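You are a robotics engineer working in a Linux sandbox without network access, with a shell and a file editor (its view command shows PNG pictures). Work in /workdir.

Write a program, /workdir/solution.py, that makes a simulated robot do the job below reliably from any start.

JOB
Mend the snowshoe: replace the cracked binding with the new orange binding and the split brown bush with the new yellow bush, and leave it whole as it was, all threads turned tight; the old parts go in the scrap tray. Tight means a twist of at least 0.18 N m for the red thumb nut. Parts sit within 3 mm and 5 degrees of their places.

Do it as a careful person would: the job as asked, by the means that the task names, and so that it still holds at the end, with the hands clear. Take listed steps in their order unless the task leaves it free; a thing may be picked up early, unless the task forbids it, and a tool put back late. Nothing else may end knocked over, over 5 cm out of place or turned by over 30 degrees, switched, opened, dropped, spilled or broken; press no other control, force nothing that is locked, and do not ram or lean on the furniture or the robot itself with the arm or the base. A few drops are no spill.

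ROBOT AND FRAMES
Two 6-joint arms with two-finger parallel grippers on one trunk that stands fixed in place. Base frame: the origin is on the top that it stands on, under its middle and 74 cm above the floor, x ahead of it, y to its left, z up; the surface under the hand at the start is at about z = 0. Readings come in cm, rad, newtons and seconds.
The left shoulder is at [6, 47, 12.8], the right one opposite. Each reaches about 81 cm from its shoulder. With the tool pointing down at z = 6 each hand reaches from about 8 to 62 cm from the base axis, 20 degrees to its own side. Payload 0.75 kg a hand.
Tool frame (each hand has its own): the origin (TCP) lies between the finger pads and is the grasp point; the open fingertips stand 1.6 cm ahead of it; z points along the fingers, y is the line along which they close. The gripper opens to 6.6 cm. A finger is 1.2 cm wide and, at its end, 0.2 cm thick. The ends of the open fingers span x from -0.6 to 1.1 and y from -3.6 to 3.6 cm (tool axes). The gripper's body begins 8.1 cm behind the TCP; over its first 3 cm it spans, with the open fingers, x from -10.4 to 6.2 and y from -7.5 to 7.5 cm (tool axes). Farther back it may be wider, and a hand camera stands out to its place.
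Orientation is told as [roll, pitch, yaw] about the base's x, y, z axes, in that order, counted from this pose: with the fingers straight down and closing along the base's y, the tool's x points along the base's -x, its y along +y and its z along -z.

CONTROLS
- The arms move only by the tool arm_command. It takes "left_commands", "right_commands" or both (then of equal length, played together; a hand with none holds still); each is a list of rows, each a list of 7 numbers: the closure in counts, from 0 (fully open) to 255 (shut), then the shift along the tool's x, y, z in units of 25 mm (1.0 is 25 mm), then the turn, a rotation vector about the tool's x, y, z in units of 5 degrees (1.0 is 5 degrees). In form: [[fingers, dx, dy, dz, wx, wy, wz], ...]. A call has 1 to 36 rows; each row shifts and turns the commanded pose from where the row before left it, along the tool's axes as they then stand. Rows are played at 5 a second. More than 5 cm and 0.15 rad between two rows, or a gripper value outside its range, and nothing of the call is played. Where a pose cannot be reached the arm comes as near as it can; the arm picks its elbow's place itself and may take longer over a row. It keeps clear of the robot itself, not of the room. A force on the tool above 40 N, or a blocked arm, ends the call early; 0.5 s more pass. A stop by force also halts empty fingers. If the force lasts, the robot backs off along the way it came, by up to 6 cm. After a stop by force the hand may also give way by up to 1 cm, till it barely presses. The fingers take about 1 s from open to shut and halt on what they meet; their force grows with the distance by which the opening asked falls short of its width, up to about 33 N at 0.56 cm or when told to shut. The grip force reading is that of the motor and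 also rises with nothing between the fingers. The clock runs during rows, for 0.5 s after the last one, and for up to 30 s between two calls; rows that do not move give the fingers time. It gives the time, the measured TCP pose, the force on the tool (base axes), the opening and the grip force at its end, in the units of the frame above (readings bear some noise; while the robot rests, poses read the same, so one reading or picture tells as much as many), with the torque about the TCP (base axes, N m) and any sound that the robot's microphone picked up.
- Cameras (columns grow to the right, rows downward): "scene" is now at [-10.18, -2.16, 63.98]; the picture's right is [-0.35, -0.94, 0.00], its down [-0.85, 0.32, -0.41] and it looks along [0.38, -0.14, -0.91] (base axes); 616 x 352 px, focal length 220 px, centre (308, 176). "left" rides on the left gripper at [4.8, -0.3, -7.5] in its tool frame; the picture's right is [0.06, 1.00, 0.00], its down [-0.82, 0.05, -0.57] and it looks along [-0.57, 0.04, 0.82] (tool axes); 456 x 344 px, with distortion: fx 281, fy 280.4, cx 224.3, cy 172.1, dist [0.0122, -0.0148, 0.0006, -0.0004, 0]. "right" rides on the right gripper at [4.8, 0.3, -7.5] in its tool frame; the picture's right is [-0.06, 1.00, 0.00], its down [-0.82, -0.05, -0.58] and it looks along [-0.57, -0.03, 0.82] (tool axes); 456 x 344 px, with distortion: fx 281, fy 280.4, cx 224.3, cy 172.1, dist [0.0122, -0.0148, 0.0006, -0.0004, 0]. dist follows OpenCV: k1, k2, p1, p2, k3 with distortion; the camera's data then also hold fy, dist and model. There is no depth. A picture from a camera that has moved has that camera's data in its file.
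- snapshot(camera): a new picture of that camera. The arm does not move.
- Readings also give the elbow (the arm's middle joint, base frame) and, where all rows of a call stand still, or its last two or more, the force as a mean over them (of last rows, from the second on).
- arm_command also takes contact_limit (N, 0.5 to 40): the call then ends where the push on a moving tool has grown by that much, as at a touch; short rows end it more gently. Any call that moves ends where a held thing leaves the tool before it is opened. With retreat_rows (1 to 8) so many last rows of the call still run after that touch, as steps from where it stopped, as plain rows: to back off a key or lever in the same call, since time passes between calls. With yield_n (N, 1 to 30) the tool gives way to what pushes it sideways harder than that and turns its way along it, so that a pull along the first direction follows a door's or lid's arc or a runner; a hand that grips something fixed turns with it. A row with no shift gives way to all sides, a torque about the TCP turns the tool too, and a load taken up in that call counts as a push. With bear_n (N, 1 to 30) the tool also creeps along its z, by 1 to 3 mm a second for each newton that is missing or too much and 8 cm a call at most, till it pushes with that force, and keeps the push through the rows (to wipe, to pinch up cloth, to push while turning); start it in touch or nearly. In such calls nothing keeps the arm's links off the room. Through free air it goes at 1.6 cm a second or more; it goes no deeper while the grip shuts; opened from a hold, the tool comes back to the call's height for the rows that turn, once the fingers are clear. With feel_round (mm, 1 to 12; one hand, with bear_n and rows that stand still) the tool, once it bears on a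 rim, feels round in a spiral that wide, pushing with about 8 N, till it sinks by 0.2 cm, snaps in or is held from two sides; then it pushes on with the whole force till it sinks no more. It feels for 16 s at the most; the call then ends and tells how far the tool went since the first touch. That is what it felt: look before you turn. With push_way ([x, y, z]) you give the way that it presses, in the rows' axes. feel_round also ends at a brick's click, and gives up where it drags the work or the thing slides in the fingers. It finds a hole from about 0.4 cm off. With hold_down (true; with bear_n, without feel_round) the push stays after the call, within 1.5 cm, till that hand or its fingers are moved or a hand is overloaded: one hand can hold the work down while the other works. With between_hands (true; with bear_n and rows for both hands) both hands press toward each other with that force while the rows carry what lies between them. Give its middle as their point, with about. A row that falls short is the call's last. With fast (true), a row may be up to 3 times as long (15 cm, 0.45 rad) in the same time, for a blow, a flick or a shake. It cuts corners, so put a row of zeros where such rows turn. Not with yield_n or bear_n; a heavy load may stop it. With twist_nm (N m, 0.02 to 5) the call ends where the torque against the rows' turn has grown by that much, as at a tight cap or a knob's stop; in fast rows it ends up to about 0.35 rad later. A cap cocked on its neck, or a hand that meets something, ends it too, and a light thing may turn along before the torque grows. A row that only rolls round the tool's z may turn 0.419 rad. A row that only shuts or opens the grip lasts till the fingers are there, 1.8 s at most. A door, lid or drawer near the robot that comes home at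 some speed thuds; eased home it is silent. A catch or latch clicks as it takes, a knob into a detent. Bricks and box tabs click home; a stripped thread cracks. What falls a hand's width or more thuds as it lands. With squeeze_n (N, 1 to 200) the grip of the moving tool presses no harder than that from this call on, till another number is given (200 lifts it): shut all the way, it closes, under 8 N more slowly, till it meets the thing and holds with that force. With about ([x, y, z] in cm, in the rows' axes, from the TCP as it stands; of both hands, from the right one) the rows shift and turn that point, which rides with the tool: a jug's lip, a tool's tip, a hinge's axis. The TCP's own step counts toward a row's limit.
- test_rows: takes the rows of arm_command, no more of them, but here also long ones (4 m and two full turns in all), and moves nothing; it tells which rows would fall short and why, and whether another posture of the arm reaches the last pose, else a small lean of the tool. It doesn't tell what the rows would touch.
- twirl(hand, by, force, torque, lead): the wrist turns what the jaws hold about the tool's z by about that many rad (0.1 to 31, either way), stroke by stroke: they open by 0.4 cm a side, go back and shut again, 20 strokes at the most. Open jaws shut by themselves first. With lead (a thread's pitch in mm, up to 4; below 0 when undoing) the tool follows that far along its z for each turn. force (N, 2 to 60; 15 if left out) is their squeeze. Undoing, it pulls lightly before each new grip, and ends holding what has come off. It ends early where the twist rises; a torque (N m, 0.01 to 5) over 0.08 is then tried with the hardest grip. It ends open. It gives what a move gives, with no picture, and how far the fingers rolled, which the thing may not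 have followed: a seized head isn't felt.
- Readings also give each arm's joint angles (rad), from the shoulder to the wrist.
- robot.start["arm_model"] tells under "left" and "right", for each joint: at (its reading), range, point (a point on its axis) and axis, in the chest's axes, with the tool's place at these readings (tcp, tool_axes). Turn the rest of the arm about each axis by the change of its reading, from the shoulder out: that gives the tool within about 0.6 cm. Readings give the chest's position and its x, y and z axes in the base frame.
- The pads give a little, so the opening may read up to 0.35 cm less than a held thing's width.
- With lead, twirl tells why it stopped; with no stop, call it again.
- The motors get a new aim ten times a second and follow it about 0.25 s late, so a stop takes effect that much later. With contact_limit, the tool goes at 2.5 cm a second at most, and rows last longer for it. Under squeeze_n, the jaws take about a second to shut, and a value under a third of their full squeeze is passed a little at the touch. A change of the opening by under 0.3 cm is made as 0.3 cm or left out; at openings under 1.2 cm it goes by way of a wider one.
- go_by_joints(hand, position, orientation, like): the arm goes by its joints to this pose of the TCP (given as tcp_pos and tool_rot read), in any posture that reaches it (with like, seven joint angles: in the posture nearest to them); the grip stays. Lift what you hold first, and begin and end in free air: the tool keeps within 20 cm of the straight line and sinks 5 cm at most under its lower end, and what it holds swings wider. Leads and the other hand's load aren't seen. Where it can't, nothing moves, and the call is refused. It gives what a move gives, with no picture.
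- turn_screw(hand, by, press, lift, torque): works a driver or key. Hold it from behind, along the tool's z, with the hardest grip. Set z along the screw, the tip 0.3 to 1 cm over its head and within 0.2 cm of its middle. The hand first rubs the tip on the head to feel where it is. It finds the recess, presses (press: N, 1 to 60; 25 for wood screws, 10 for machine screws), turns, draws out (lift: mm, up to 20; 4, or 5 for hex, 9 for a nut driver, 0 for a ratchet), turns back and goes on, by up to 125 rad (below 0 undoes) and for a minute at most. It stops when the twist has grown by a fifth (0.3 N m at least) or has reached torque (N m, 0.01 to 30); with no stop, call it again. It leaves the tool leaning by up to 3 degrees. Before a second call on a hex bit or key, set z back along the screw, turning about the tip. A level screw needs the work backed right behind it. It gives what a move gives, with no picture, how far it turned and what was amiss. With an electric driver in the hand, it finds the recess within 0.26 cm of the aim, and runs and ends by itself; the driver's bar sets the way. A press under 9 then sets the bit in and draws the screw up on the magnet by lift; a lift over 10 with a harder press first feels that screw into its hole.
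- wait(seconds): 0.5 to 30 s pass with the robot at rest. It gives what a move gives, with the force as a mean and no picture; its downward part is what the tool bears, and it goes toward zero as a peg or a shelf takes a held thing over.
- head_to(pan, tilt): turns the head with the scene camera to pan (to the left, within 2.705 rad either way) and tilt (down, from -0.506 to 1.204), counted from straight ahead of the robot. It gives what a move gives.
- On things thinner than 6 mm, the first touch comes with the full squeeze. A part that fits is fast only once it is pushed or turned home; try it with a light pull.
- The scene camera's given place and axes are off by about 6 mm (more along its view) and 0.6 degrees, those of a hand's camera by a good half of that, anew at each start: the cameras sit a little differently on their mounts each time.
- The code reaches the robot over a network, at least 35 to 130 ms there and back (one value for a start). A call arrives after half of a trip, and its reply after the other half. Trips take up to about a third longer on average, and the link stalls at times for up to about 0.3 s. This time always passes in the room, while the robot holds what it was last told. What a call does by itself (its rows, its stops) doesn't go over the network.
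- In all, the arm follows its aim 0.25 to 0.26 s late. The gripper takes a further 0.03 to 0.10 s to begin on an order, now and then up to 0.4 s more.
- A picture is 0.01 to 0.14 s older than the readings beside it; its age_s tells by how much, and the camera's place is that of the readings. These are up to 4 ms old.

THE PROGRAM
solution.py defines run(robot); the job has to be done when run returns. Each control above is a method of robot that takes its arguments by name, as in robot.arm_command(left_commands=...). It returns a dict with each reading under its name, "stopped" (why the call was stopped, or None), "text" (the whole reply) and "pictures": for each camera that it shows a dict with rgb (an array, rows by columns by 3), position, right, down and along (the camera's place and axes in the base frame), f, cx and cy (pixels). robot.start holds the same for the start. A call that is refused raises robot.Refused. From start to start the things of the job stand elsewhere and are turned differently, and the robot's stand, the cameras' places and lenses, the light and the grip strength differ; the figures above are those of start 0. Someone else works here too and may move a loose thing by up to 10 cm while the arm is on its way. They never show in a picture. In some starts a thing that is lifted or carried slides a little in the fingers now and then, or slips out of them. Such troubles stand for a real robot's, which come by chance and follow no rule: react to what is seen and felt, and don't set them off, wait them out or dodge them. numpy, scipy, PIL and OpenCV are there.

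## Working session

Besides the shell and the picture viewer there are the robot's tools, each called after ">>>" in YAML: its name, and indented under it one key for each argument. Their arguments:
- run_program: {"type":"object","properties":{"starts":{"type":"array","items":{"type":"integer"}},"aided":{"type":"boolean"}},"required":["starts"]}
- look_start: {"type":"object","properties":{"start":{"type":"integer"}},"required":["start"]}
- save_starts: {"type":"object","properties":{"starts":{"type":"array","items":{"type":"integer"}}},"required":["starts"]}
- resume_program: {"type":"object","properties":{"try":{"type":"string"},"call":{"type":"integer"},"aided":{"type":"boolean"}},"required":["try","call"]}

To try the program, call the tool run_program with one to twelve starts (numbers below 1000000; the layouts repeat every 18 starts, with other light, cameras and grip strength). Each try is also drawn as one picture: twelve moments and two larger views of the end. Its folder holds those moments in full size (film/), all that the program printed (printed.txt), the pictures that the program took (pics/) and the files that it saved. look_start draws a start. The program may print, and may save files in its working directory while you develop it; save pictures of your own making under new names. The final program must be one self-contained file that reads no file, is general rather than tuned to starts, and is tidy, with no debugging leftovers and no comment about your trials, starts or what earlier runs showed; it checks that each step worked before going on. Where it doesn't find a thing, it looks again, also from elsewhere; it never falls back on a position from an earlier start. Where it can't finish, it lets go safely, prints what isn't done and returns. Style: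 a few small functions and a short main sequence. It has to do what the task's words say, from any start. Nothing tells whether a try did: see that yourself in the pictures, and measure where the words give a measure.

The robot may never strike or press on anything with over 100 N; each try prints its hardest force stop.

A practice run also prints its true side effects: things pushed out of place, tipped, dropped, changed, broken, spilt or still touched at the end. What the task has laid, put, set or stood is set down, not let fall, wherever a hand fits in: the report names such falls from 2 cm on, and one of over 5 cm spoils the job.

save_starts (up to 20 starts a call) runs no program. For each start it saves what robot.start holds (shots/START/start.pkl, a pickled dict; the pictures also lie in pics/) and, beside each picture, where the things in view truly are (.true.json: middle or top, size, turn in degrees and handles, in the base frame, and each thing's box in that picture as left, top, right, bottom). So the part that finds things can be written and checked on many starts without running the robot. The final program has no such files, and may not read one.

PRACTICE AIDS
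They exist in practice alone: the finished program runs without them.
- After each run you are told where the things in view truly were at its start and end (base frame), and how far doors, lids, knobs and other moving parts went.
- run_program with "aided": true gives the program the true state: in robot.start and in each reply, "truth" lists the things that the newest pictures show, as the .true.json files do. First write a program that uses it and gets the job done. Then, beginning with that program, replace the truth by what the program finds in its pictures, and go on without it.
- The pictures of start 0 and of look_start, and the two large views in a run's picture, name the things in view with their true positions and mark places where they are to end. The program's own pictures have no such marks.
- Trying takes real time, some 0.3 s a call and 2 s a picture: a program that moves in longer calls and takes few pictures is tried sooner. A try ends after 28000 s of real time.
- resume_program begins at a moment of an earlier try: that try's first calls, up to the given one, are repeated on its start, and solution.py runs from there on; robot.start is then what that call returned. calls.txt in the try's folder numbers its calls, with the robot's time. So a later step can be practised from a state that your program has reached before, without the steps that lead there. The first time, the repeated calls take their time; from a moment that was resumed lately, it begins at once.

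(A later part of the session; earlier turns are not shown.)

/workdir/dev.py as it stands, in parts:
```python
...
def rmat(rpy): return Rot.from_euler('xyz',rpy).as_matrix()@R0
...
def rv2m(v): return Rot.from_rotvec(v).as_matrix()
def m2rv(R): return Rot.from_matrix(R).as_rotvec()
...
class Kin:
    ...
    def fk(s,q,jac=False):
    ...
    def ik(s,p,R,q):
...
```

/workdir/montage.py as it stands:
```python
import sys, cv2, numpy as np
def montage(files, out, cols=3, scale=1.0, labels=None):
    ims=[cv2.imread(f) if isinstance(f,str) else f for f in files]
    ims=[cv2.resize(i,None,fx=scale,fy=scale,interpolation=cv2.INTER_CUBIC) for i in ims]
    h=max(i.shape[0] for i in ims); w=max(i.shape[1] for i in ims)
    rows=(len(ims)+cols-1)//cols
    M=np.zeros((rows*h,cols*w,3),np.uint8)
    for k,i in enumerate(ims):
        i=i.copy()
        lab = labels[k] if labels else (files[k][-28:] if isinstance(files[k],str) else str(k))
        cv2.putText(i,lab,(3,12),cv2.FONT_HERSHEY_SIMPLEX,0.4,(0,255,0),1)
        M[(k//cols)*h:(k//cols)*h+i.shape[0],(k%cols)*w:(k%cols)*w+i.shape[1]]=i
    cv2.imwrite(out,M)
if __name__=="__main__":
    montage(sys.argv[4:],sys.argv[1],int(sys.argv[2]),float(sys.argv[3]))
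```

>>> run_program:
  starts: [4,22,7]
  aided: true

```text
start 4: the program ran to its end; ended at 252 s after 179 calls; force stops 0; side effects: none; picture: runs/005_start4/film.png
truly, at the start (base frame, cm): orange binding middle [37.4, -38.3, 2.7], turned -79.0 degrees; yellow bush middle [37.8, -4.5, 3.1], turned -90.0 degrees; new yellow bush middle [15.1, -24.5, 0.6], turned 57.0 degrees; red thumb nut middle [37.8, -4.5, 4.4], turned -90.0 degrees; red thumb nut middle [26.2, -4.5, 4.4], turned -90.0 degrees; cracked binding middle [32.0, -1.0, 4.7], turned -90.0 degrees; scrap tray top [32.6, 40.2, 0.4], turned -104.0 degrees; blue snowshoe middle [32.0, 0.1, 2.5], turned -90.0 degrees; snowshoe leaflet middle [57.6, 4.2, 13.3], turned -90.0 degrees; scrap tray middle [32.6, 40.2, 1.8], turned -104.0 degrees
truly, at the end (base frame, cm): orange binding middle [37.4, -38.3, 2.7], turned -79.0 degrees; yellow bush middle [37.8, -4.5, 3.1], turned -90.0 degrees; new yellow bush middle [15.1, -24.5, 0.6], turned 57.0 degrees; red thumb nut middle [37.8, -4.5, 4.4], turned -90.0 degrees; red thumb nut middle [26.2, -4.5, 4.4], turned -90.0 degrees; cracked binding middle [32.0, -1.0, 4.7], turned -90.0 degrees; split brown bush middle [26.2, -4.5, 3.1], turned -90.0 degrees; scrap tray top [32.6, 40.2, 0.4], turned -104.0 degrees; scrap tray middle [32.6, 40.2, 1.8], turned -104.0 degrees
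245.0371572971344

start 22: the program ran to its end; ended at 258 s after 179 calls; force stops 0; side effects: none; picture: runs/005_start22/film.png
truly, at the start (base frame, cm): orange binding middle [37.4, -38.3, 2.7], turned -79.0 degrees; yellow bush middle [37.8, -4.5, 3.1], turned -90.0 degrees; new yellow bush middle [15.1, -24.5, 0.6], turned 57.0 degrees; red thumb nut middle [37.8, -4.5, 4.4], turned -90.0 degrees; red thumb nut middle [26.2, -4.5, 4.4], turned -90.0 degrees; cracked binding middle [32.0, -1.0, 4.7], turned -90.0 degrees; scrap tray top [32.6, 40.2, 0.4], turned -104.0 degrees; blue snowshoe middle [32.0, 0.1, 2.5], turned -90.0 degrees; snowshoe leaflet middle [57.6, 4.2, 13.3], turned -90.0 degrees; scrap tray middle [32.6, 40.2, 1.8], turned -104.0 degrees
truly, at the end (base frame, cm): orange binding middle [37.4, -38.3, 2.7], turned -79.0 degrees; yellow bush middle [37.8, -4.5, 3.1], turned -90.0 degrees; new yellow bush middle [15.1, -24.5, 0.6], turned 57.0 degrees; red thumb nut middle [37.8, -4.5, 4.4], turned -90.0 degrees; red thumb nut middle [26.2, -4.5, 4.4], turned -90.0 degrees; cracked binding middle [32.0, -1.0, 4.7], turned -90.0 degrees; split brown bush middle [26.2, -4.5, 3.1], turned -90.0 degrees; scrap tray top [32.6, 40.2, 0.4], turned -104.0 degrees; scrap tray middle [32.6, 40.2, 1.8], turned -104.0 degrees
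248.767516374588

start 7: the program ran to its end; ended at 242 s after 179 calls; force stops 0; side effects: none; picture: runs/005_start7/film.png
truly, at the start (base frame, cm): orange binding middle [40.0, -33.0, 2.7], turned 41.0 degrees; yellow bush middle [42.8, 0.5, 3.1], turned -90.0 degrees; new yellow bush middle [14.4, -13.7, 0.6], turned -123.0 degrees; red thumb nut middle [42.8, 0.5, 4.4], turned -90.0 degrees; red thumb nut middle [31.2, 0.5, 4.4], turned -90.0 degrees; cracked binding middle [37.0, 4.0, 4.7], turned -90.0 degrees; split brown bush middle [31.2, 0.5, 3.1], turned -90.0 degrees; scrap tray top [33.2, 39.0, 0.4], turned -89.0 degrees; blue snowshoe middle [37.0, 5.1, 2.5], turned -90.0 degrees; scrap tray middle [33.2, 39.0, 1.8], turned -89.0 degrees; snowshoe leaflet middle [66.9, 2.9, 13.3], turned -94.0 degrees
truly, at the end (base frame, cm): orange binding middle [40.0, -33.0, 2.7], turned 41.0 degrees; yellow bush middle [42.8, 0.5, 3.1], turned -90.0 degrees; new yellow bush middle [14.4, -13.7, 0.6], turned -123.0 degrees; red thumb nut middle [42.8, 0.5, 4.4], turned -90.0 degrees; red thumb nut middle [31.2, 0.5, 4.4], turned -90.0 degrees; cracked binding middle [37.0, 4.0, 4.7], turned -90.0 degrees; split brown bush middle [31.2, 0.5, 3.1], turned -90.0 degrees; scrap tray top [33.2, 39.0, 0.4], turned -89.0 degrees; scrap tray middle [33.2, 39.0, 1.8], turned -89.0 degrees; blue snowshoe middle [37.0, 5.1, 2.5], turned -90.0 degrees
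241.02596426010132
```

```bash
cd /workdir; ls runs
```

```text
002_start0
003_start0
004_start0
005_start22
005_start4
005_start7
```

```bash
cd /workdir; python3 - <<'E'
import cv2,glob
from montage import montage
fs=sorted(glob.glob('runs/005_start7/pics/*_right.png'))[1:][::4][:6]+sorted(glob.glob('runs/005_start22/pics/*_left.png'))[1:][::4][:6]
ims=[cv2.rotate(cv2.imread(f),cv2.ROTATE_180) for f in fs]
montage(ims,'v/a.png',4,1,fs)
E
```

```text
(no output)
```

View /workdir/v/a.png

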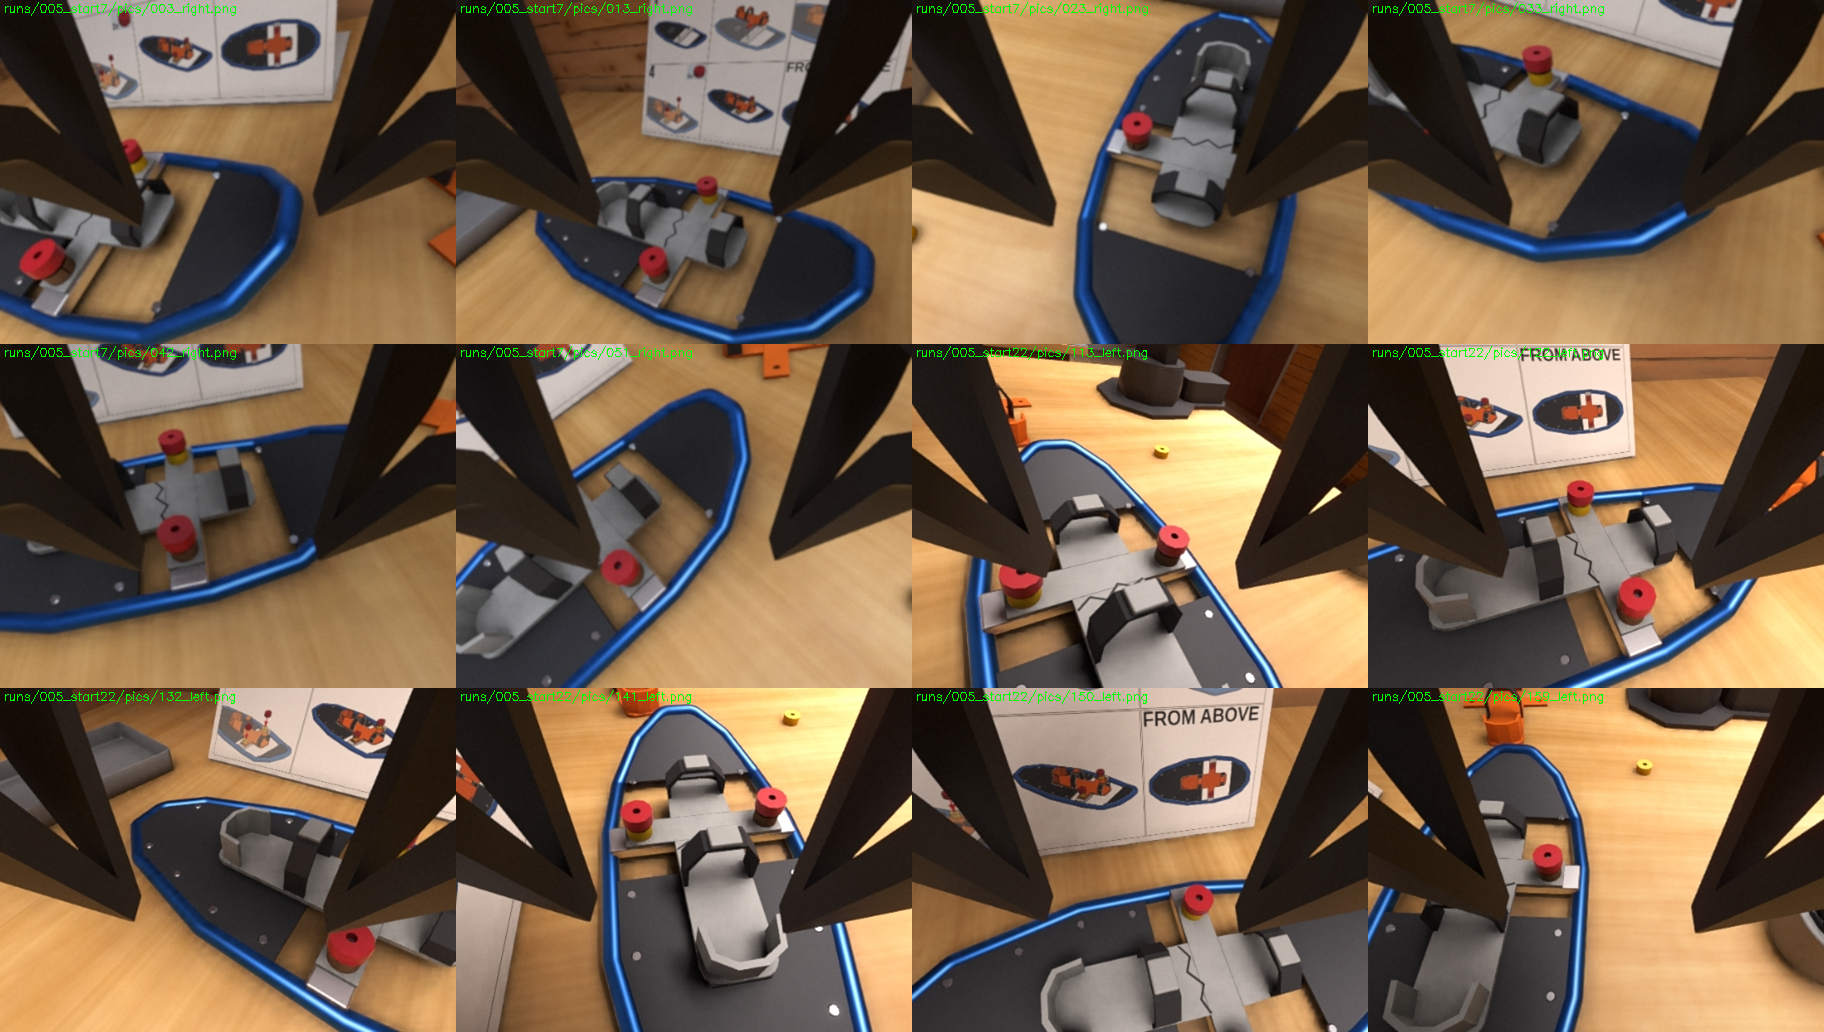

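```bash
cd /workdir; cat > an.py <<'E'
import pickle, numpy as np, cv2
from dev import *
from scipy.optimize import least_squares
np.set_printoptions(precision=2,suppress=True,linewidth=200,sign=' ')
def load(run):
    log=pickle.load(open(f'runs/{run}/log.pkl','rb'));st=log[0][2];K={h:Kin(st,h) for h in ('left','right')}
    V=[];last=st;prev=st
    for n,k,r in log[1:]:
        if n=='snapshot':
            h=k['camera'];c=r['pictures'][h]
            v=dict(h=h,cam=c,truth=r.get('truth'),r=last)
            if h!='scene':
                p=np.array(last[h+'_tcp_pos']);R=rmat(last[h+'_tool_rot']);v.update(p=p,R=R,q=K[h].ik(p,R,np.array(last[h+'_joint angles'])[J]),gap=last[h+'_finger_gap'])
                v['dq']=v['q']-np.array(prev[h+'_joint angles'])[J]
            V.append(v)
        elif 'time_s' in r: prev,last=last,r
    return st,K,V
def camT(c): return Rot.from_matrix(np.array([c['right'],c['down'],c['along']]).T).as_matrix(),np.array(c['position'])
def proj(c,X):
    x=X[...,:2]/X[...,2:];r2=(x**2).sum(-1,keepdims=True);k1,k2,p1,p2,_=c.get('dist',np.zeros(5))
    a,b=x[...,:1],x[...,1:]
    d=x*(1+k1*r2+k2*r2**2)+np.concatenate([2*p1*a*b+p2*(r2+2*a*a),p1*(r2+2*b*b)+2*p2*a*b],-1)
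    return d*[c['f'],c.get('fy',c['f'])]+[c['cx'],c['cy']]
def things(tr): return tr if isinstance(tr,list) else tr['things']
def nut_holes(rgb):
    f=cv2.GaussianBlur(rgb.astype(np.float32),(0,0),.7);r,g,b=f[...,0],f[...,1],f[...,2]
    m=((r>1.5*g)&(r>1.4*b)&(r>50)&(g<b+0.12*r)).astype(np.uint8)
    cs,_=cv2.findContours(m,cv2.RETR_EXTERNAL,cv2.CHAIN_APPROX_NONE);out=[]
    for c in cs:
        if cv2.contourArea(c)<200:continue
        full=np.zeros_like(m);cv2.fillPoly(full,[cv2.convexHull(c)],1)
        d=cv2.distanceTransform(full,cv2.DIST_L2,3)
        red=r-g;top=np.percentile(red[full>0],70)
        hole=((red<.6*top)&(d>.35*d.max())).astype(np.uint8)
        n,lab,stt,cen=cv2.connectedComponentsWithStats(hole)
        best=[i for i in range(1,n) if stt[i,4]>8 and d[lab==i].min()>.35*d.max()+1]
        if len(best)==1: out.append(cen[best[0]])
    return out
E
cat > a1.py <<'E'
from an import *
import sys
for run in ['005_start4','005_start22','005_start7']:
  st,K,V=load(run)
  nuts=np.array([t['centre'] for t in things(st['truth']) if t['name']=='red thumb nut']);nuts[:,2]=5.2
  for h in ('right','left'):
    obs=[]
    for v in V:
        if v['h']!=h:continue
        Rc,pc=camT(v['cam']);v['Rtc']=v['R'].T@Rc;v['ptc']=v['R'].T@(pc-v['p'])
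        uv=proj(v['cam'],(nuts-pc)@Rc)
        for u in nut_holes(v['cam']['rgb']):
            i=np.argmin(np.linalg.norm(uv-u,axis=1))
            if np.linalg.norm(uv[i]-u)<50: obs.append((v,nuts[i],u))
    k=K[h]
    def res(x,mode):
        out=[]
        for v,X,u in obs:
            q=v['q'].copy()
            if 'j' in mode:q+=x[:6]
            if 'g' in mode:
                _,_,Jm=k.fk(v['q'],True); q+=x[12:18]*Jm[2]/40
            if 'b' in mode:q+=x[18:24]*np.sign(v['dq'])
            p,R=k.fk(q)
            if 't' in mode: p=p+R@x[9:12]*20;R=R@rv2m(x[6:9])
            Rc=R@v['Rtc'];pc=p+R@v['ptc']
            out.append(proj(v['cam'],(X-pc)@Rc)-u)
        return np.r_[np.ravel(out),x*3]
    print(run,h,len(obs),'raw',np.sqrt(np.mean(res(np.zeros(24),'')[:-24]**2)))
    for mode in ['t','j','jt','jtg','jtgb']:
        s=least_squares(res,np.zeros(24),args=(mode,),loss='soft_l1')
        print('  ',mode,'med %.2f'%np.median(np.abs(s.fun[:-24])),np.round(s.x*1000).astype(int).reshape(4,6).tolist())
E
python3 a1.py
```

```text
005_start4 right 44 raw 11.432233163070663
   t med 5.21 [[0, 0, 0, 0, 0, 0], [3, 138, -21, -78, 0, -96], [0, 0, 0, 0, 0, 0], [0, 0, 0, 0, 0, 0]]
   j med 0.43 [[38, -7, -9, -79, -6, -50], [0, 0, 0, 0, 0, 0], [0, 0, 0, 0, 0, 0], [0, 0, 0, 0, 0, 0]]
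   jt med 0.33 [[34, 10, -19, -77, 0, -28], [-4, 2, -28, 1, -2, -28], [0, 0, 0, 0, 0, 0], [0, 0, 0, 0, 0, 0]]
   jtg med 0.36 [[34, 37, -30, -78, 3, -28], [-3, -1, -28, 2, 0, -50], [0, 13, -7, 28, 30, 0], [0, 0, 0, 0, 0, 0]]
   jtgb med 0.32 [[34, 33, -30, -78, 3, -28], [-1, -1, -27, 3, 1, -46], [0, 11, -7, 24, 26, 1], [0, 1, 1, 0, 0, 0]]
005_start4 left 63 raw 11.296675893768315
   t med 2.37 [[0, 0, 0, 0, 0, 0], [38, 25, -8, 7, 66, 14], [0, 0, 0, 0, 0, 0], [0, 0, 0, 0, 0, 0]]
   j med 1.14 [[-23, 9, -8, 14, 25, 25], [0, 0, 0, 0, 0, 0], [0, 0, 0, 0, 0, 0], [0, 0, 0, 0, 0, 0]]
   jt med 0.26 [[-14, -9, 8, 12, 16, 7], [-1, 1, -7, -4, 30, 25], [0, 0, 0, 0, 0, 0], [0, 0, 0, 0, 0, 0]]
   jtg med 0.23 [[-14, -8, 3, 12, 18, 7], [0, 1, -7, -4, 31, 36], [0, 3, -3, -13, -15, -2], [0, 0, 0, 0, 0, 0]]
   jtgb med 0.22 [[-14, -10, 2, 11, 19, 7], [0, 2, -7, -4, 31, 36], [0, 1, -5, -10, -12, -2], [0, 0, 0, 0, 0, 0]]
005_start22 right 40 raw 10.013950309902956
   t med 4.91 [[0, 0, 0, 0, 0, 0], [36, 135, -6, -76, 2, -69], [0, 0, 0, 0, 0, 0], [0, 0, 0, 0, 0, 0]]
   j med 1.43 [[31, -5, -2, -74, -12, -32], [0, 0, 0, 0, 0, 0], [0, 0, 0, 0, 0, 0], [0, 0, 0, 0, 0, 0]]
   jt med 0.28 [[34, 7, -17, -77, -1, -28], [-2, 3, -28, -5, -16, -3], [0, 0, 0, 0, 0, 0], [0, 0, 0, 0, 0, 0]]
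   jtg med 0.32 [[33, 46, -28, -78, 3, -27], [1, -2, -27, -2, -15, -38], [0, 17, -5, 45, 42, 1], [0, 0, 0, 0, 0, 0]]
   jtgb med 0.33 [[33, 46, -29, -78, 4, -27], [2, -3, -27, -1, -13, -36], [0, 17, -5, 42, 39, 1], [0, 0, 0, 0, 0, 2]]
005_start22 left 56 raw 5.907600134398047
   t med 2.20 [[0, 0, 0, 0, 0, 0], [32, 21, -9, -7, 36, -15], [0, 0, 0, 0, 0, 0], [0, 0, 0, 0, 0, 0]]
   j med 0.70 [[-16, -21, 18, 13, 3, 15], [0, 0, 0, 0, 0, 0], [0, 0, 0, 0, 0, 0], [0, 0, 0, 0, 0, 0]]
   jt med 0.31 [[-13, -10, 10, 11, 13, 7], [1, -8, -7, -13, 7, 2], [0, 0, 0, 0, 0, 0], [0, 0, 0, 0, 0, 0]]
   jtg med 0.23 [[-13, -7, 2, 11, 16, 7], [1, -7, -7, -14, 7, 13], [0, 4, -6, -11, -15, 0], [0, 0, 0, 0, 0, 0]]
   jtgb med 0.22 [[-13, -10, 3, 11, 16, 7], [1, -7, -7, -14, 7, 14], [0, 2, -6, -8, -15, 0], [0, 0, 0, 0, 0, 0]]
005_start7 right 31 raw 14.013200359135046
   t med 5.78 [[0, 0, 0, 0, 0, 0], [10, -197, 129, 166, 75, 3], [0, 0, 0, 0, 0, 0], [0, 0, 0, 0, 0, 0]]
   j med 1.24 [[0, 0, -7, 48, -8, 85], [0, 0, 0, 0, 0, 0], [0, 0, 0, 0, 0, 0], [0, 0, 0, 0, 0, 0]]
   jt med 0.51 [[-14, 10, -7, 67, -11, 35], [12, 7, 35, 22, 3, -57], [0, 0, 0, 0, 0, 0], [0, 0, 0, 0, 0, 0]]
   jtg med 0.20 [[-11, -25, 7, 61, -26, 38], [13, -1, 38, 26, 4, -50], [0, -19, -4, 3, 41, -1], [0, 0, 0, 0, 0, 0]]
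   jtgb med 0.26 [[-10, -29, 22, 61, -29, 38], [14, -1, 38, 27, 4, -52], [0, -21, 9, 18, 28, -1], [1, -1, -1, -1, 0, 3]]
005_start7 left 36 raw 15.23155957691519
   t med 4.94 [[0, 0, 0, 0, 0, 0], [27, -24, 68, 46, -24, -96], [0, 0, 0, 0, 0, 0], [0, 0, 0, 0, 0, 0]]
   j med 2.42 [[3, 10, -21, 31, 1, -50], [0, 0, 0, 0, 0, 0], [0, 0, 0, 0, 0, 0], [0, 0, 0, 0, 0, 0]]
   jt med 0.53 [[-2, 8, -11, 40, -16, -38], [-5, 1, 38, 39, 1, -45], [0, 0, 0, 0, 0, 0], [0, 0, 0, 0, 0, 0]]
   jtg med 0.43 [[-2, 7, 7, 40, -24, -37], [-7, 2, 37, 38, 1, -81], [0, -7, 14, 26, 48, 0], [0, 0, 0, 0, 0, 0]]
   jtgb med 0.40 [[-1, 6, 12, 40, -26, -38], [-5, 1, 38, 38, 2, -84], [0, -8, 18, 24, 50, 0], [0, 0, 0, 0, 0, -2]]
```

```bash
cd /workdir
cat > a2.py <<'E'
from an import *
def calib(run):
  st,K,V=load(run)
  nuts=np.array([t['centre'] for t in things(st['truth']) if t['name']=='red thumb nut']);nuts[:,2]=5.2
  P={}
  for h in ('right','left'):
    obs=[]
    for v in V:
        if v['h']!=h:continue
        Rc,pc=camT(v['cam']);v['Rtc']=v['R'].T@Rc;v['ptc']=v['R'].T@(pc-v['p'])
        uv=proj(v['cam'],(nuts-pc)@Rc)
        for u in nut_holes(v['cam']['rgb']):
            i=np.argmin(np.linalg.norm(uv-u,axis=1))
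            if np.linalg.norm(uv[i]-u)<50: obs.append((v,nuts[i],u))
    k=K[h]
    def pose(v,x):
        p,R=k.fk(v['q']+x[:6]);p=p+R@x[9:12]*20;R=R@rv2m(x[6:9])
        return R@v['Rtc'],p+R@v['ptc']
    def res(x):
        out=[]
        for v,X,u in obs:
            Rc,pc=pose(v,x);out.append(proj(v['cam'],(X-pc)@Rc)-u)
        return np.r_[np.ravel(out),x*3]
    x=least_squares(res,np.zeros(12),loss='soft_l1').x
    for v in V:
        if v['h']==h:
            v['Rc'],pc=pose(v,x);v['pc']=pc-[*nuts.mean(0)[:2],0];v['run']=run
  return V
if __name__=='__main__':
    V=sum([calib(r) for r in ['005_start4','005_start22','005_start7']],[])
    pickle.dump(V,open('views.pkl','wb'))
E
python3 a2.py; cat > a3.py <<'E'
from an import *
from montage import montage
V=pickle.load(open('views.pkl','rb'))
def fmask(vs):
    s=np.percentile(np.array([v['cam']['rgb'].max(2) for v in vs]),85,axis=0)
    return cv2.dilate((s<110).astype(np.uint8),np.ones((7,7)))
outs=[]
for z in (1.2,2.5):
  W=[]
  for run in ['005_start4','005_start22']:
    for h in ('left','right'):
        vs=[v for v in V if v['run']==run and v['h']==h];m=fmask(vs)
        ys,xs=np.meshgrid(np.linspace(28,-20,1441),np.linspace(11,-11,661))
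        X=np.stack([xs,ys,xs*0+z],-1)
        for v in vs:
            Xc=(X-v['pc'])@v['Rc'];uv=proj(v['cam'],Xc).astype(np.float32)
            ok=(cv2.remap(m,uv[...,0],uv[...,1],cv2.INTER_NEAREST,borderValue=1)==0)&(Xc[...,2]>3)&(np.abs(Xc[...,:2]/Xc[...,2:]).max(-1)<1)
            d=X-v['pc'];c=-d[...,2]/np.linalg.norm(d,axis=-1)
            w=ok*c**14
            im=cv2.remap(v['cam']['rgb'],uv[...,0],uv[...,1],cv2.INTER_LINEAR).astype(np.float32)
            if not W:W=[0,0]
            W[0]=W[0]+im*w[...,None];W[1]=W[1]+w
  o=np.clip(W[0]/(W[1][...,None]+1e-9)*1.3,0,255).astype(np.uint8)[...,::-1].copy()
  for y in range(-20,29,2):cv2.putText(o,str(y),(int((28-y)*30)-5,655),0,.4,(255,0,255));cv2.line(o,(int((28-y)*30),0),(int((28-y)*30),640),(255,0,255),1) if y%4==0 else 0
  for x in range(-10,11,2):cv2.putText(o,str(x),(3,int((11-x)*30)),0,.4,(255,0,255));cv2.line(o,(0,int((11-x)*30)),(1440,int((11-x)*30)),(255,0,255),1) if x%4==0 else 0
  outs.append(o)
montage(outs,'v/a.png',1,1)
E
python3 a3.py
```

```text
(no output)
```

View /workdir/v/a.png

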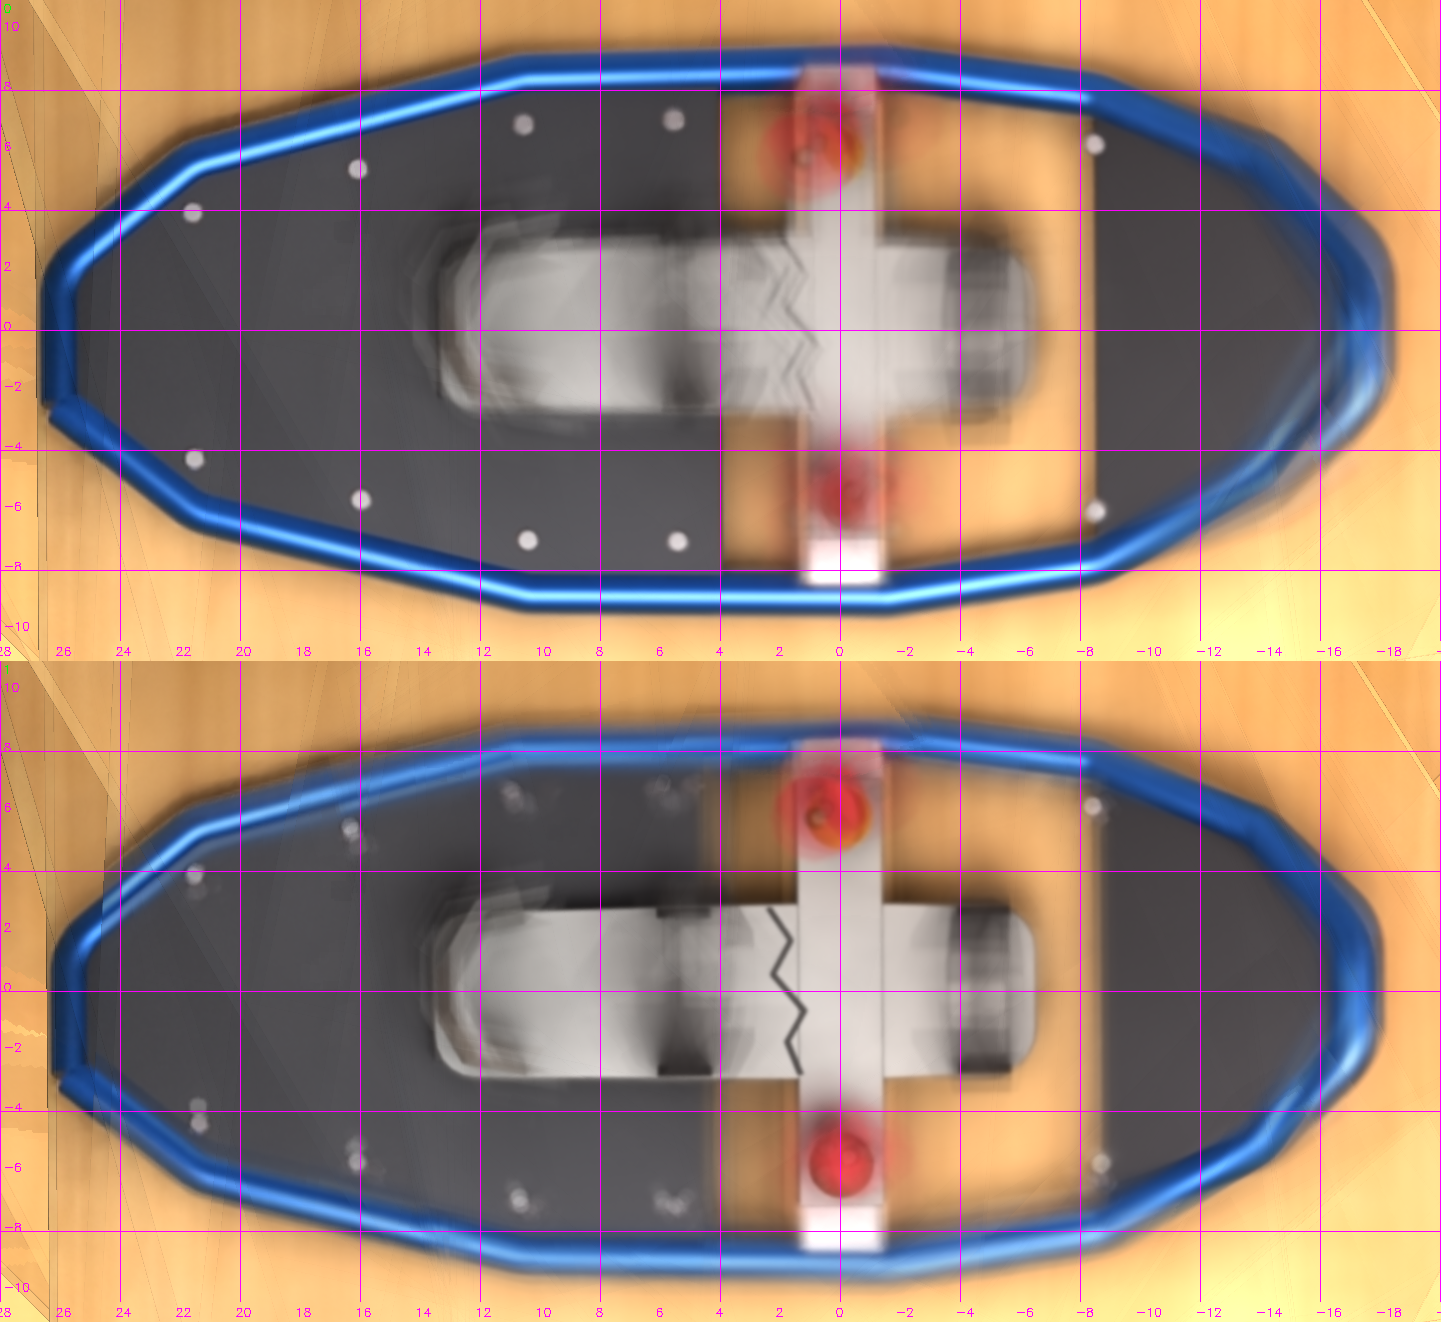

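```bash
cd /workdir; cat > a4.py <<'E'
from an import *
from scipy import ndimage as ni
from montage import montage
import scipy.sparse as sp
V=pickle.load(open('views.pkl','rb'))
for run in set(v['run'] for v in V):
  for h in ('left','right'):
    vs=[v for v in V if v['run']==run and v['h']==h]
    s=np.percentile(np.array([v['cam']['rgb'].max(2) for v in vs]),85,axis=0)
    m=cv2.dilate((s<110).astype(np.uint8),np.ones((7,7)))
    for v in vs:v['mask']=m
G=np.array([[2.5,26,.6],[5.9,21.5,.6],[8.7,10.5,.6],[8.8,-1.5,.6],[7.8,-8.5,.6],[5.5,-14,2.5],[2,-17.3,4.5]]);rad=.65
def ring(G): 
    P=np.r_[G,G[::-1]*[-1,1,1]];return P,np.roll(P,-1,0)
A,B=ring(G);SEG=[];FR=[]
for i in range(14):
    L=np.linalg.norm(A[i]-B[i]);n=int((L-1.6)/.5)
    for f in np.linspace(.8/L,1-.8/L,n):
        for sg in(1,-1):SEG.append((i,sg));FR.append(f)
SEG=np.array(SEG);FR=np.array(FR)
def sil(G,rad,pc,idx=slice(None)):
    A,B=ring(G);a,b=A[SEG[idx,0]],B[SEG[idx,0]];s=a+(b-a)*FR[idx,None]
    n=np.cross(b-a,s-pc);n*=SEG[idx,1:]/np.linalg.norm(n,axis=1)[:,None]
    return s+n*rad,n,b-a,s
def measure(v,reach):
    X,n,t,s=sil(G,rad,v['pc']);c=v['cam']
    P=lambda X:proj(c,(X-v['pc'])@v['Rc'])
    Xc=(X-v['pc'])@v['Rc'];u=P(X);tt=P(X+.01*t)-u;nn=tt[:,::-1]*[1,-1];nn/=np.linalg.norm(nn,axis=1)[:,None];nn*=np.sign(((P(X+.1*n)-u)*nn).sum(1))[:,None]
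    ok=(Xc[:,2]>3)&(np.abs(Xc[:,:2]/Xc[:,2:]).max(1)<1)
    f=c['rgb'].astype(np.float32);bl=ni.gaussian_filter(f[...,2]-f[...,0],.6)
    d=np.arange(-reach-3,reach+3.1,.5);pts=u[:,None]+nn[:,None]*d[None,:,None]
    S=lambda im,o,cv:ni.map_coordinates(im,[pts[...,1],pts[...,0]],order=o,cval=cv)
    pr=S(bl,1,0);ok&=S(v['mask'],0,1).max(1)==0
    # inner value 2.5 px inside, outer value 2.5 px outside
    k=5;inn=pr[:,:-2*k];out=pr[:,2*k:];sc=(inn-out)*(inn>25)*(out<15)
    j=sc.argmax(1);r=np.arange(len(j));ok&=sc[r,j]>35
    win=pr[r[:,None],j[:,None]+np.arange(2*k+1)]
    fr=np.clip((win-win[:,-1:])/(win[:,:1]-win[:,-1:]+1e-6),0,1)
    e=d[j]+(fr.sum(1)-.5)*.5
    i=np.nonzero(ok)[0]
    ctr=s*[1,0,0]+np.c_[0*FR,np.clip(s[:,1],-8,18),s[:,2]]
    v['m']=(i,(u+nn*e[:,None])[i],nn[i]);v['cls']=(((s-ctr)*n).sum(1)>0)[i]*1+2*(n[:,2]>0)[i];v['nz']=n[i,2];v['bg']=win[i,-1]
def resid(v,G,rad,x=np.zeros(6)):
    i,u,nn=v['m'];pc=v['pc']+x[3:];Rc=rv2m(x[:3]/20)@v['Rc']
    X=sil(G,rad,pc,i)[0]
    return ((proj(v['cam'],(X-pc)@Rc)-u)*nn).sum(1)
if __name__=='__main__':
  for v in V: v['Rc0'],v['pc0']=v['Rc'],v['pc'];v['holes']=[]
  nuts=np.array([[5.8,0,5.2],[-5.8,0,5.2]])
  for v in V:
    uv=proj(v['cam'],(nuts-v['pc'])@v['Rc'])
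    for u in nut_holes(v['cam']['rgb']):
        i=np.argmin(np.linalg.norm(uv-u,axis=1))
        if np.linalg.norm(uv[i]-u)<4:v['holes'].append((nuts[i],u))
  def full(v,g,x):
    r=resid(v,g[:21].reshape(7,3),g[21],x);pc=v['pc']+x[3:];Rc=rv2m(x[:3]/20)@v['Rc']
    return np.concatenate([r]+[3*(proj(v['cam'],(X-pc)@Rc)-u) for X,u in v['holes']]+[(pc-v['pc0'])/.15,m2rv(Rc@v['Rc0'].T)/.006])
  for it,reach in enumerate([14,10,7,5,4,3,3,3]):
    g=np.r_[G.ravel(),rad];H=np.eye(22)*1;b=np.zeros(22);keep=[]
    for v in V:
        measure(v,reach);r=full(v,g,np.zeros(6));w=1/(1+(r/(reach/5))**2);w[-6:]=1
        Jg=np.array([(full(v,g+1e-4*e,np.zeros(6))-r)/1e-4 for e in np.eye(22)]).T;Jx=np.array([(full(v,g,1e-4*e)-r)/1e-4 for e in np.eye(6)]).T
        Hx=np.linalg.inv(Jx.T*w@Jx);C=Jg.T*w@Jx;bx=Jx.T*w@r
        H+=Jg.T*w@Jg-C@Hx@C.T;b+=Jg.T*w@r-C@Hx@bx;keep.append((Hx,C,bx))
    dg=-np.linalg.solve(H,b);g+=dg;G=g[:21].reshape(7,3);rad=g[21]
    for v,(Hx,C,bx) in zip(V,keep):
        x=-Hx@(bx+C.T@dg);v['pc']=v['pc']+x[3:];v['Rc']=rv2m(x[:3]/20)@v['Rc']
    r=np.concatenate([resid(v,G,rad) for v in V]);print(it,len(r),np.median(np.abs(r)),rad)
  print(G)
  cls=np.concatenate([v['cls'] for v in V]);bg=np.concatenate([v['bg'] for v in V]);nz=np.concatenate([v['nz'] for v in V])
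  for c in range(4):
    for nm,m in (('dark',bg>-20),('wood',bg<=-20)):
        m=m&(cls==c);print(['in/low','out/low','in/up','out/up'][c],nm,m.sum(),np.percentile(r[m],[10,25,50,75,90]))
  pickle.dump((V,G,rad),open('views2.pkl','wb'))
  ims=[]
  for v in V[5::45]:
    im=cv2.resize(v['cam']['rgb'][...,::-1],None,fx=1.4,fy=1.4);r=resid(v,G,rad)
    for u,e in zip(v['m'][1],r):cv2.circle(im,tuple(int(a) for a in (u+.5)*1.4),1,(0,255,0) if abs(e)<.6 else (0,0,255),-1)
    ims.append(im)
  montage(ims,'v/a.png',3)
E
time python3 a4.py
```

```text
0 38458 0.8431241126877607 0.5847249465077978
1 39480 0.8547186821272307 0.5729102805424429
2 40335 0.8534233144504146 0.5670273858998827
3 40861 0.8083733193274235 0.5634880219114472
4 41069 0.7518726745591421 0.5609359961586939
5 41205 0.6965890859021904 0.5594625611831886
6 41195 0.6474954246783349 0.5582124991978586
7 41183 0.6189342809231201 0.5573640208497304
[[  2.2   26.12   0.87]
 [  5.86  21.53   0.92]
 [  8.66  10.5    1.11]
 [  8.89  -1.09   1.03]
 [  7.67  -8.68   1.3 ]
 [  5.19 -13.87   3.17]
 [  1.78 -16.6    4.72]]
in/low dark 14309 [-0.59 -0.02  0.66  1.73  2.78]
in/low wood 5474 [-3.04 -2.01 -0.87 -0.12  0.38]
out/low dark 141 [-0.99  0.03  0.13  0.87  3.3 ]
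out/low wood 880 [-3.78 -2.86 -1.24 -0.38 -0.  ]
in/up dark 3630 [-2.83 -1.45 -0.51 -0.02  1.21]
in/up wood 9920 [-1.49 -0.47  0.01  0.43  0.87]
out/up dark 78 [ 0.24  0.82  1.32  2.95  3.36]
out/up wood 6751 [-0.57 -0.03  0.35  0.78  1.4 ]
real	0m20.360s
user	0m20.369s
sys	0m0.348s
```

View /workdir/v/a.png

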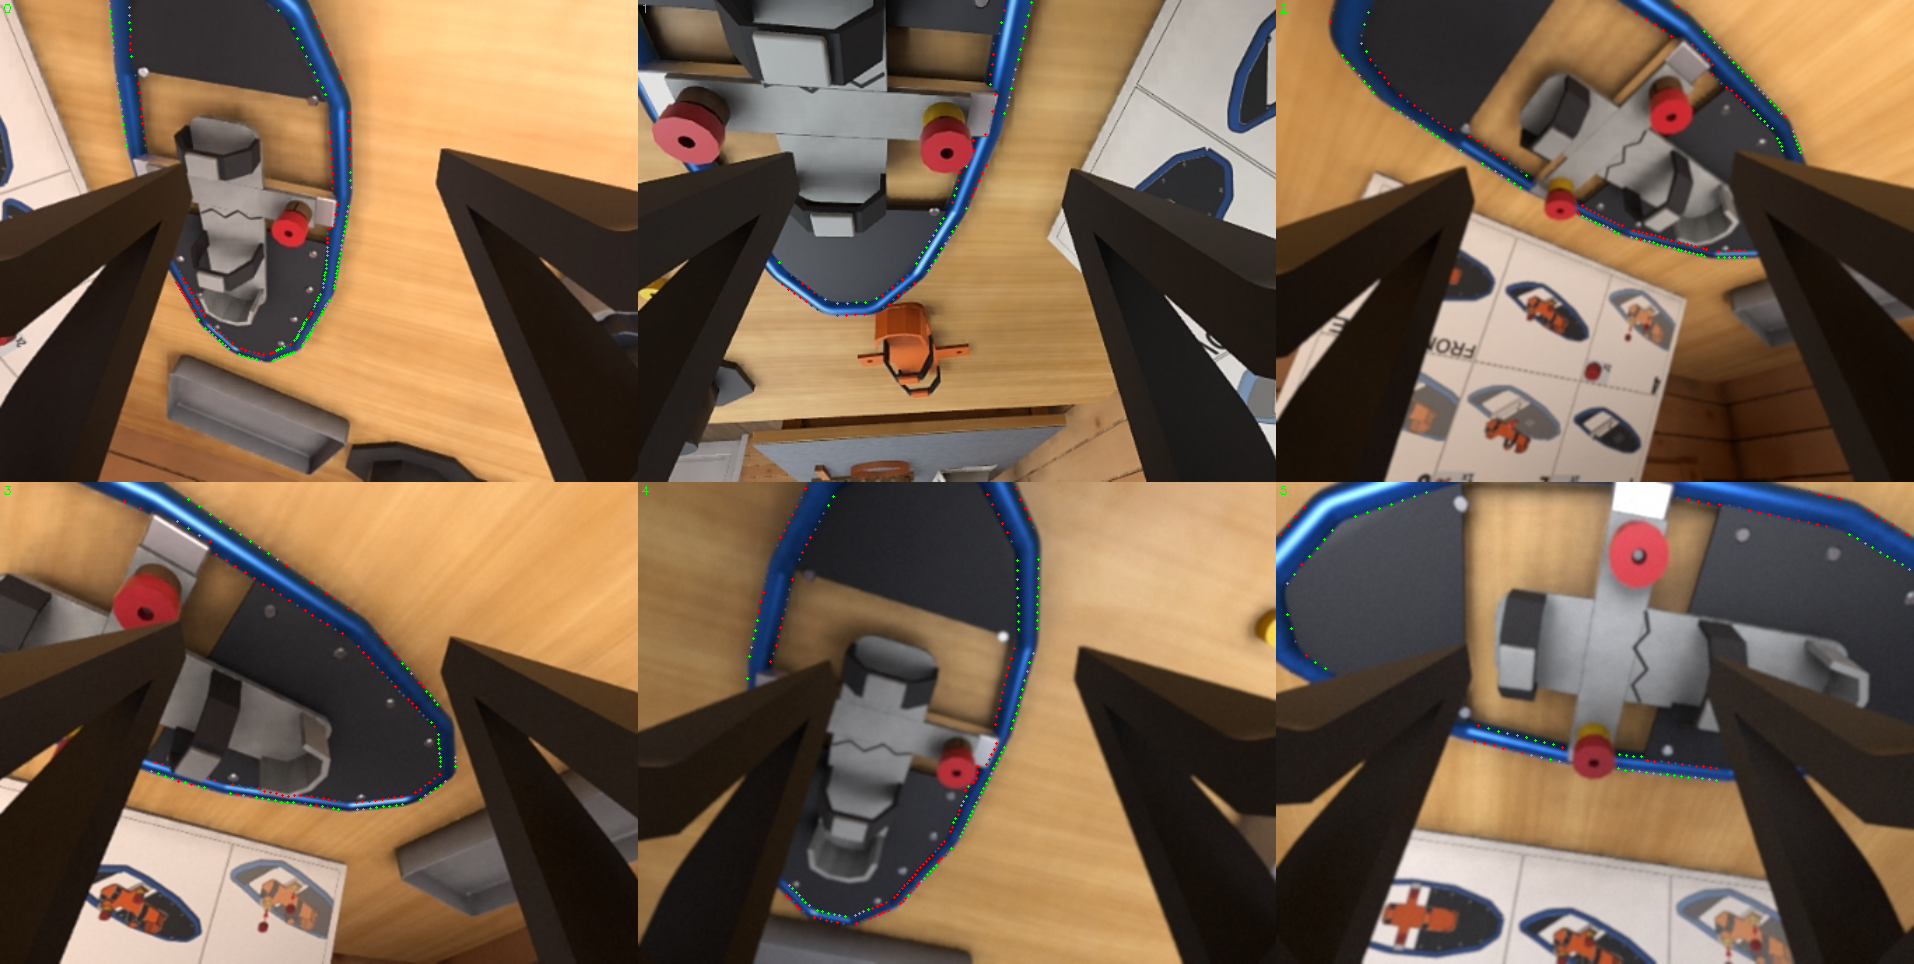

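```bash
cd /workdir; sed -i 's/sc=(inn-out)\*(inn>25)\*(out<15)/sc=(inn-out)*(inn>15)*(out<-25)/; s/rad=.65/rad=.7/' a4.py; sed -i 's/\[14,10,7,5,4,3,3,3\]/[14,10,7,5,4,3,3,3,3,3,3,3]/' a4.py; cat >> a4.py <<'E'
  for lo,hi in((-1,-.6),(-.6,-.3),(-.3,0),(0,.3),(.3,.6),(.6,1)):
    m=(nz>lo)&(nz<=hi);print(lo,m.sum(),np.percentile(np.concatenate([resid(v,G,rad) for v in V])[m],[10,25,50,75,90]))
E
time python3 a4.py
```

```text
0 23347 0.26926385930837377 0.6744788313938679
1 24004 0.23930596147188427 0.6789403221690546
2 24459 0.21932849374610744 0.6815037956946505
3 24722 0.2025348193820854 0.6835000450462007
4 24843 0.19538993764392915 0.6846701911142815
5 24932 0.18811072274416396 0.6857540192051801
6 24940 0.1867785212425355 0.6863156678917484
7 24954 0.1850963056572087 0.6866196083738966
8 24966 0.18272650757500963 0.6867949917671345
9 24963 0.18258224938804507 0.6868531277706497
10 24965 0.18127090077072325 0.6869048100820291
11 24966 0.1810773885705907 0.6869360817087719
[[  2.15  26.22   0.57]
 [  5.78  21.6    0.66]
 [  8.6   10.5    0.83]
 [  8.77  -1.44   0.97]
 [  7.74  -8.49   1.01]
 [  5.16 -13.9    2.86]
 [  1.78 -16.67   4.43]]Traceback (most recent call last):
  File "/workdir/a4.py", line 73, in <module>
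    m=m&(cls==c);print(['in/low','out/low','in/up','out/up'][c],nm,m.sum(),np.percentile(r[m],[10,25,50,75,90]))
                                                                           ~~~~~~~~~~~~~^^^^^^^^^^^^^^^^^^^^^^^
    return _quantile_unchecked(
        a, q, axis, out, overwrite_input, method, keepdims, weights)
    return _ureduce(a,
                    func=_quantile_ureduce_func,
    ...<5 lines>...
                    overwrite_input=overwrite_input,
                    method=method)
    r = func(a, **kwargs)
    result = _quantile(arr,
                       quantiles=q,
    ...<2 lines>...
                       out=out,
                       weights=wgt)
    slices_having_nans = np.isnan(arr[-1, ...])
                                  ~~~^^^^^^^^^
IndexError: index -1 is out of bounds for axis 0 with size 0

real	0m28.059s
user	0m28.283s
sys	0m0.180s
```

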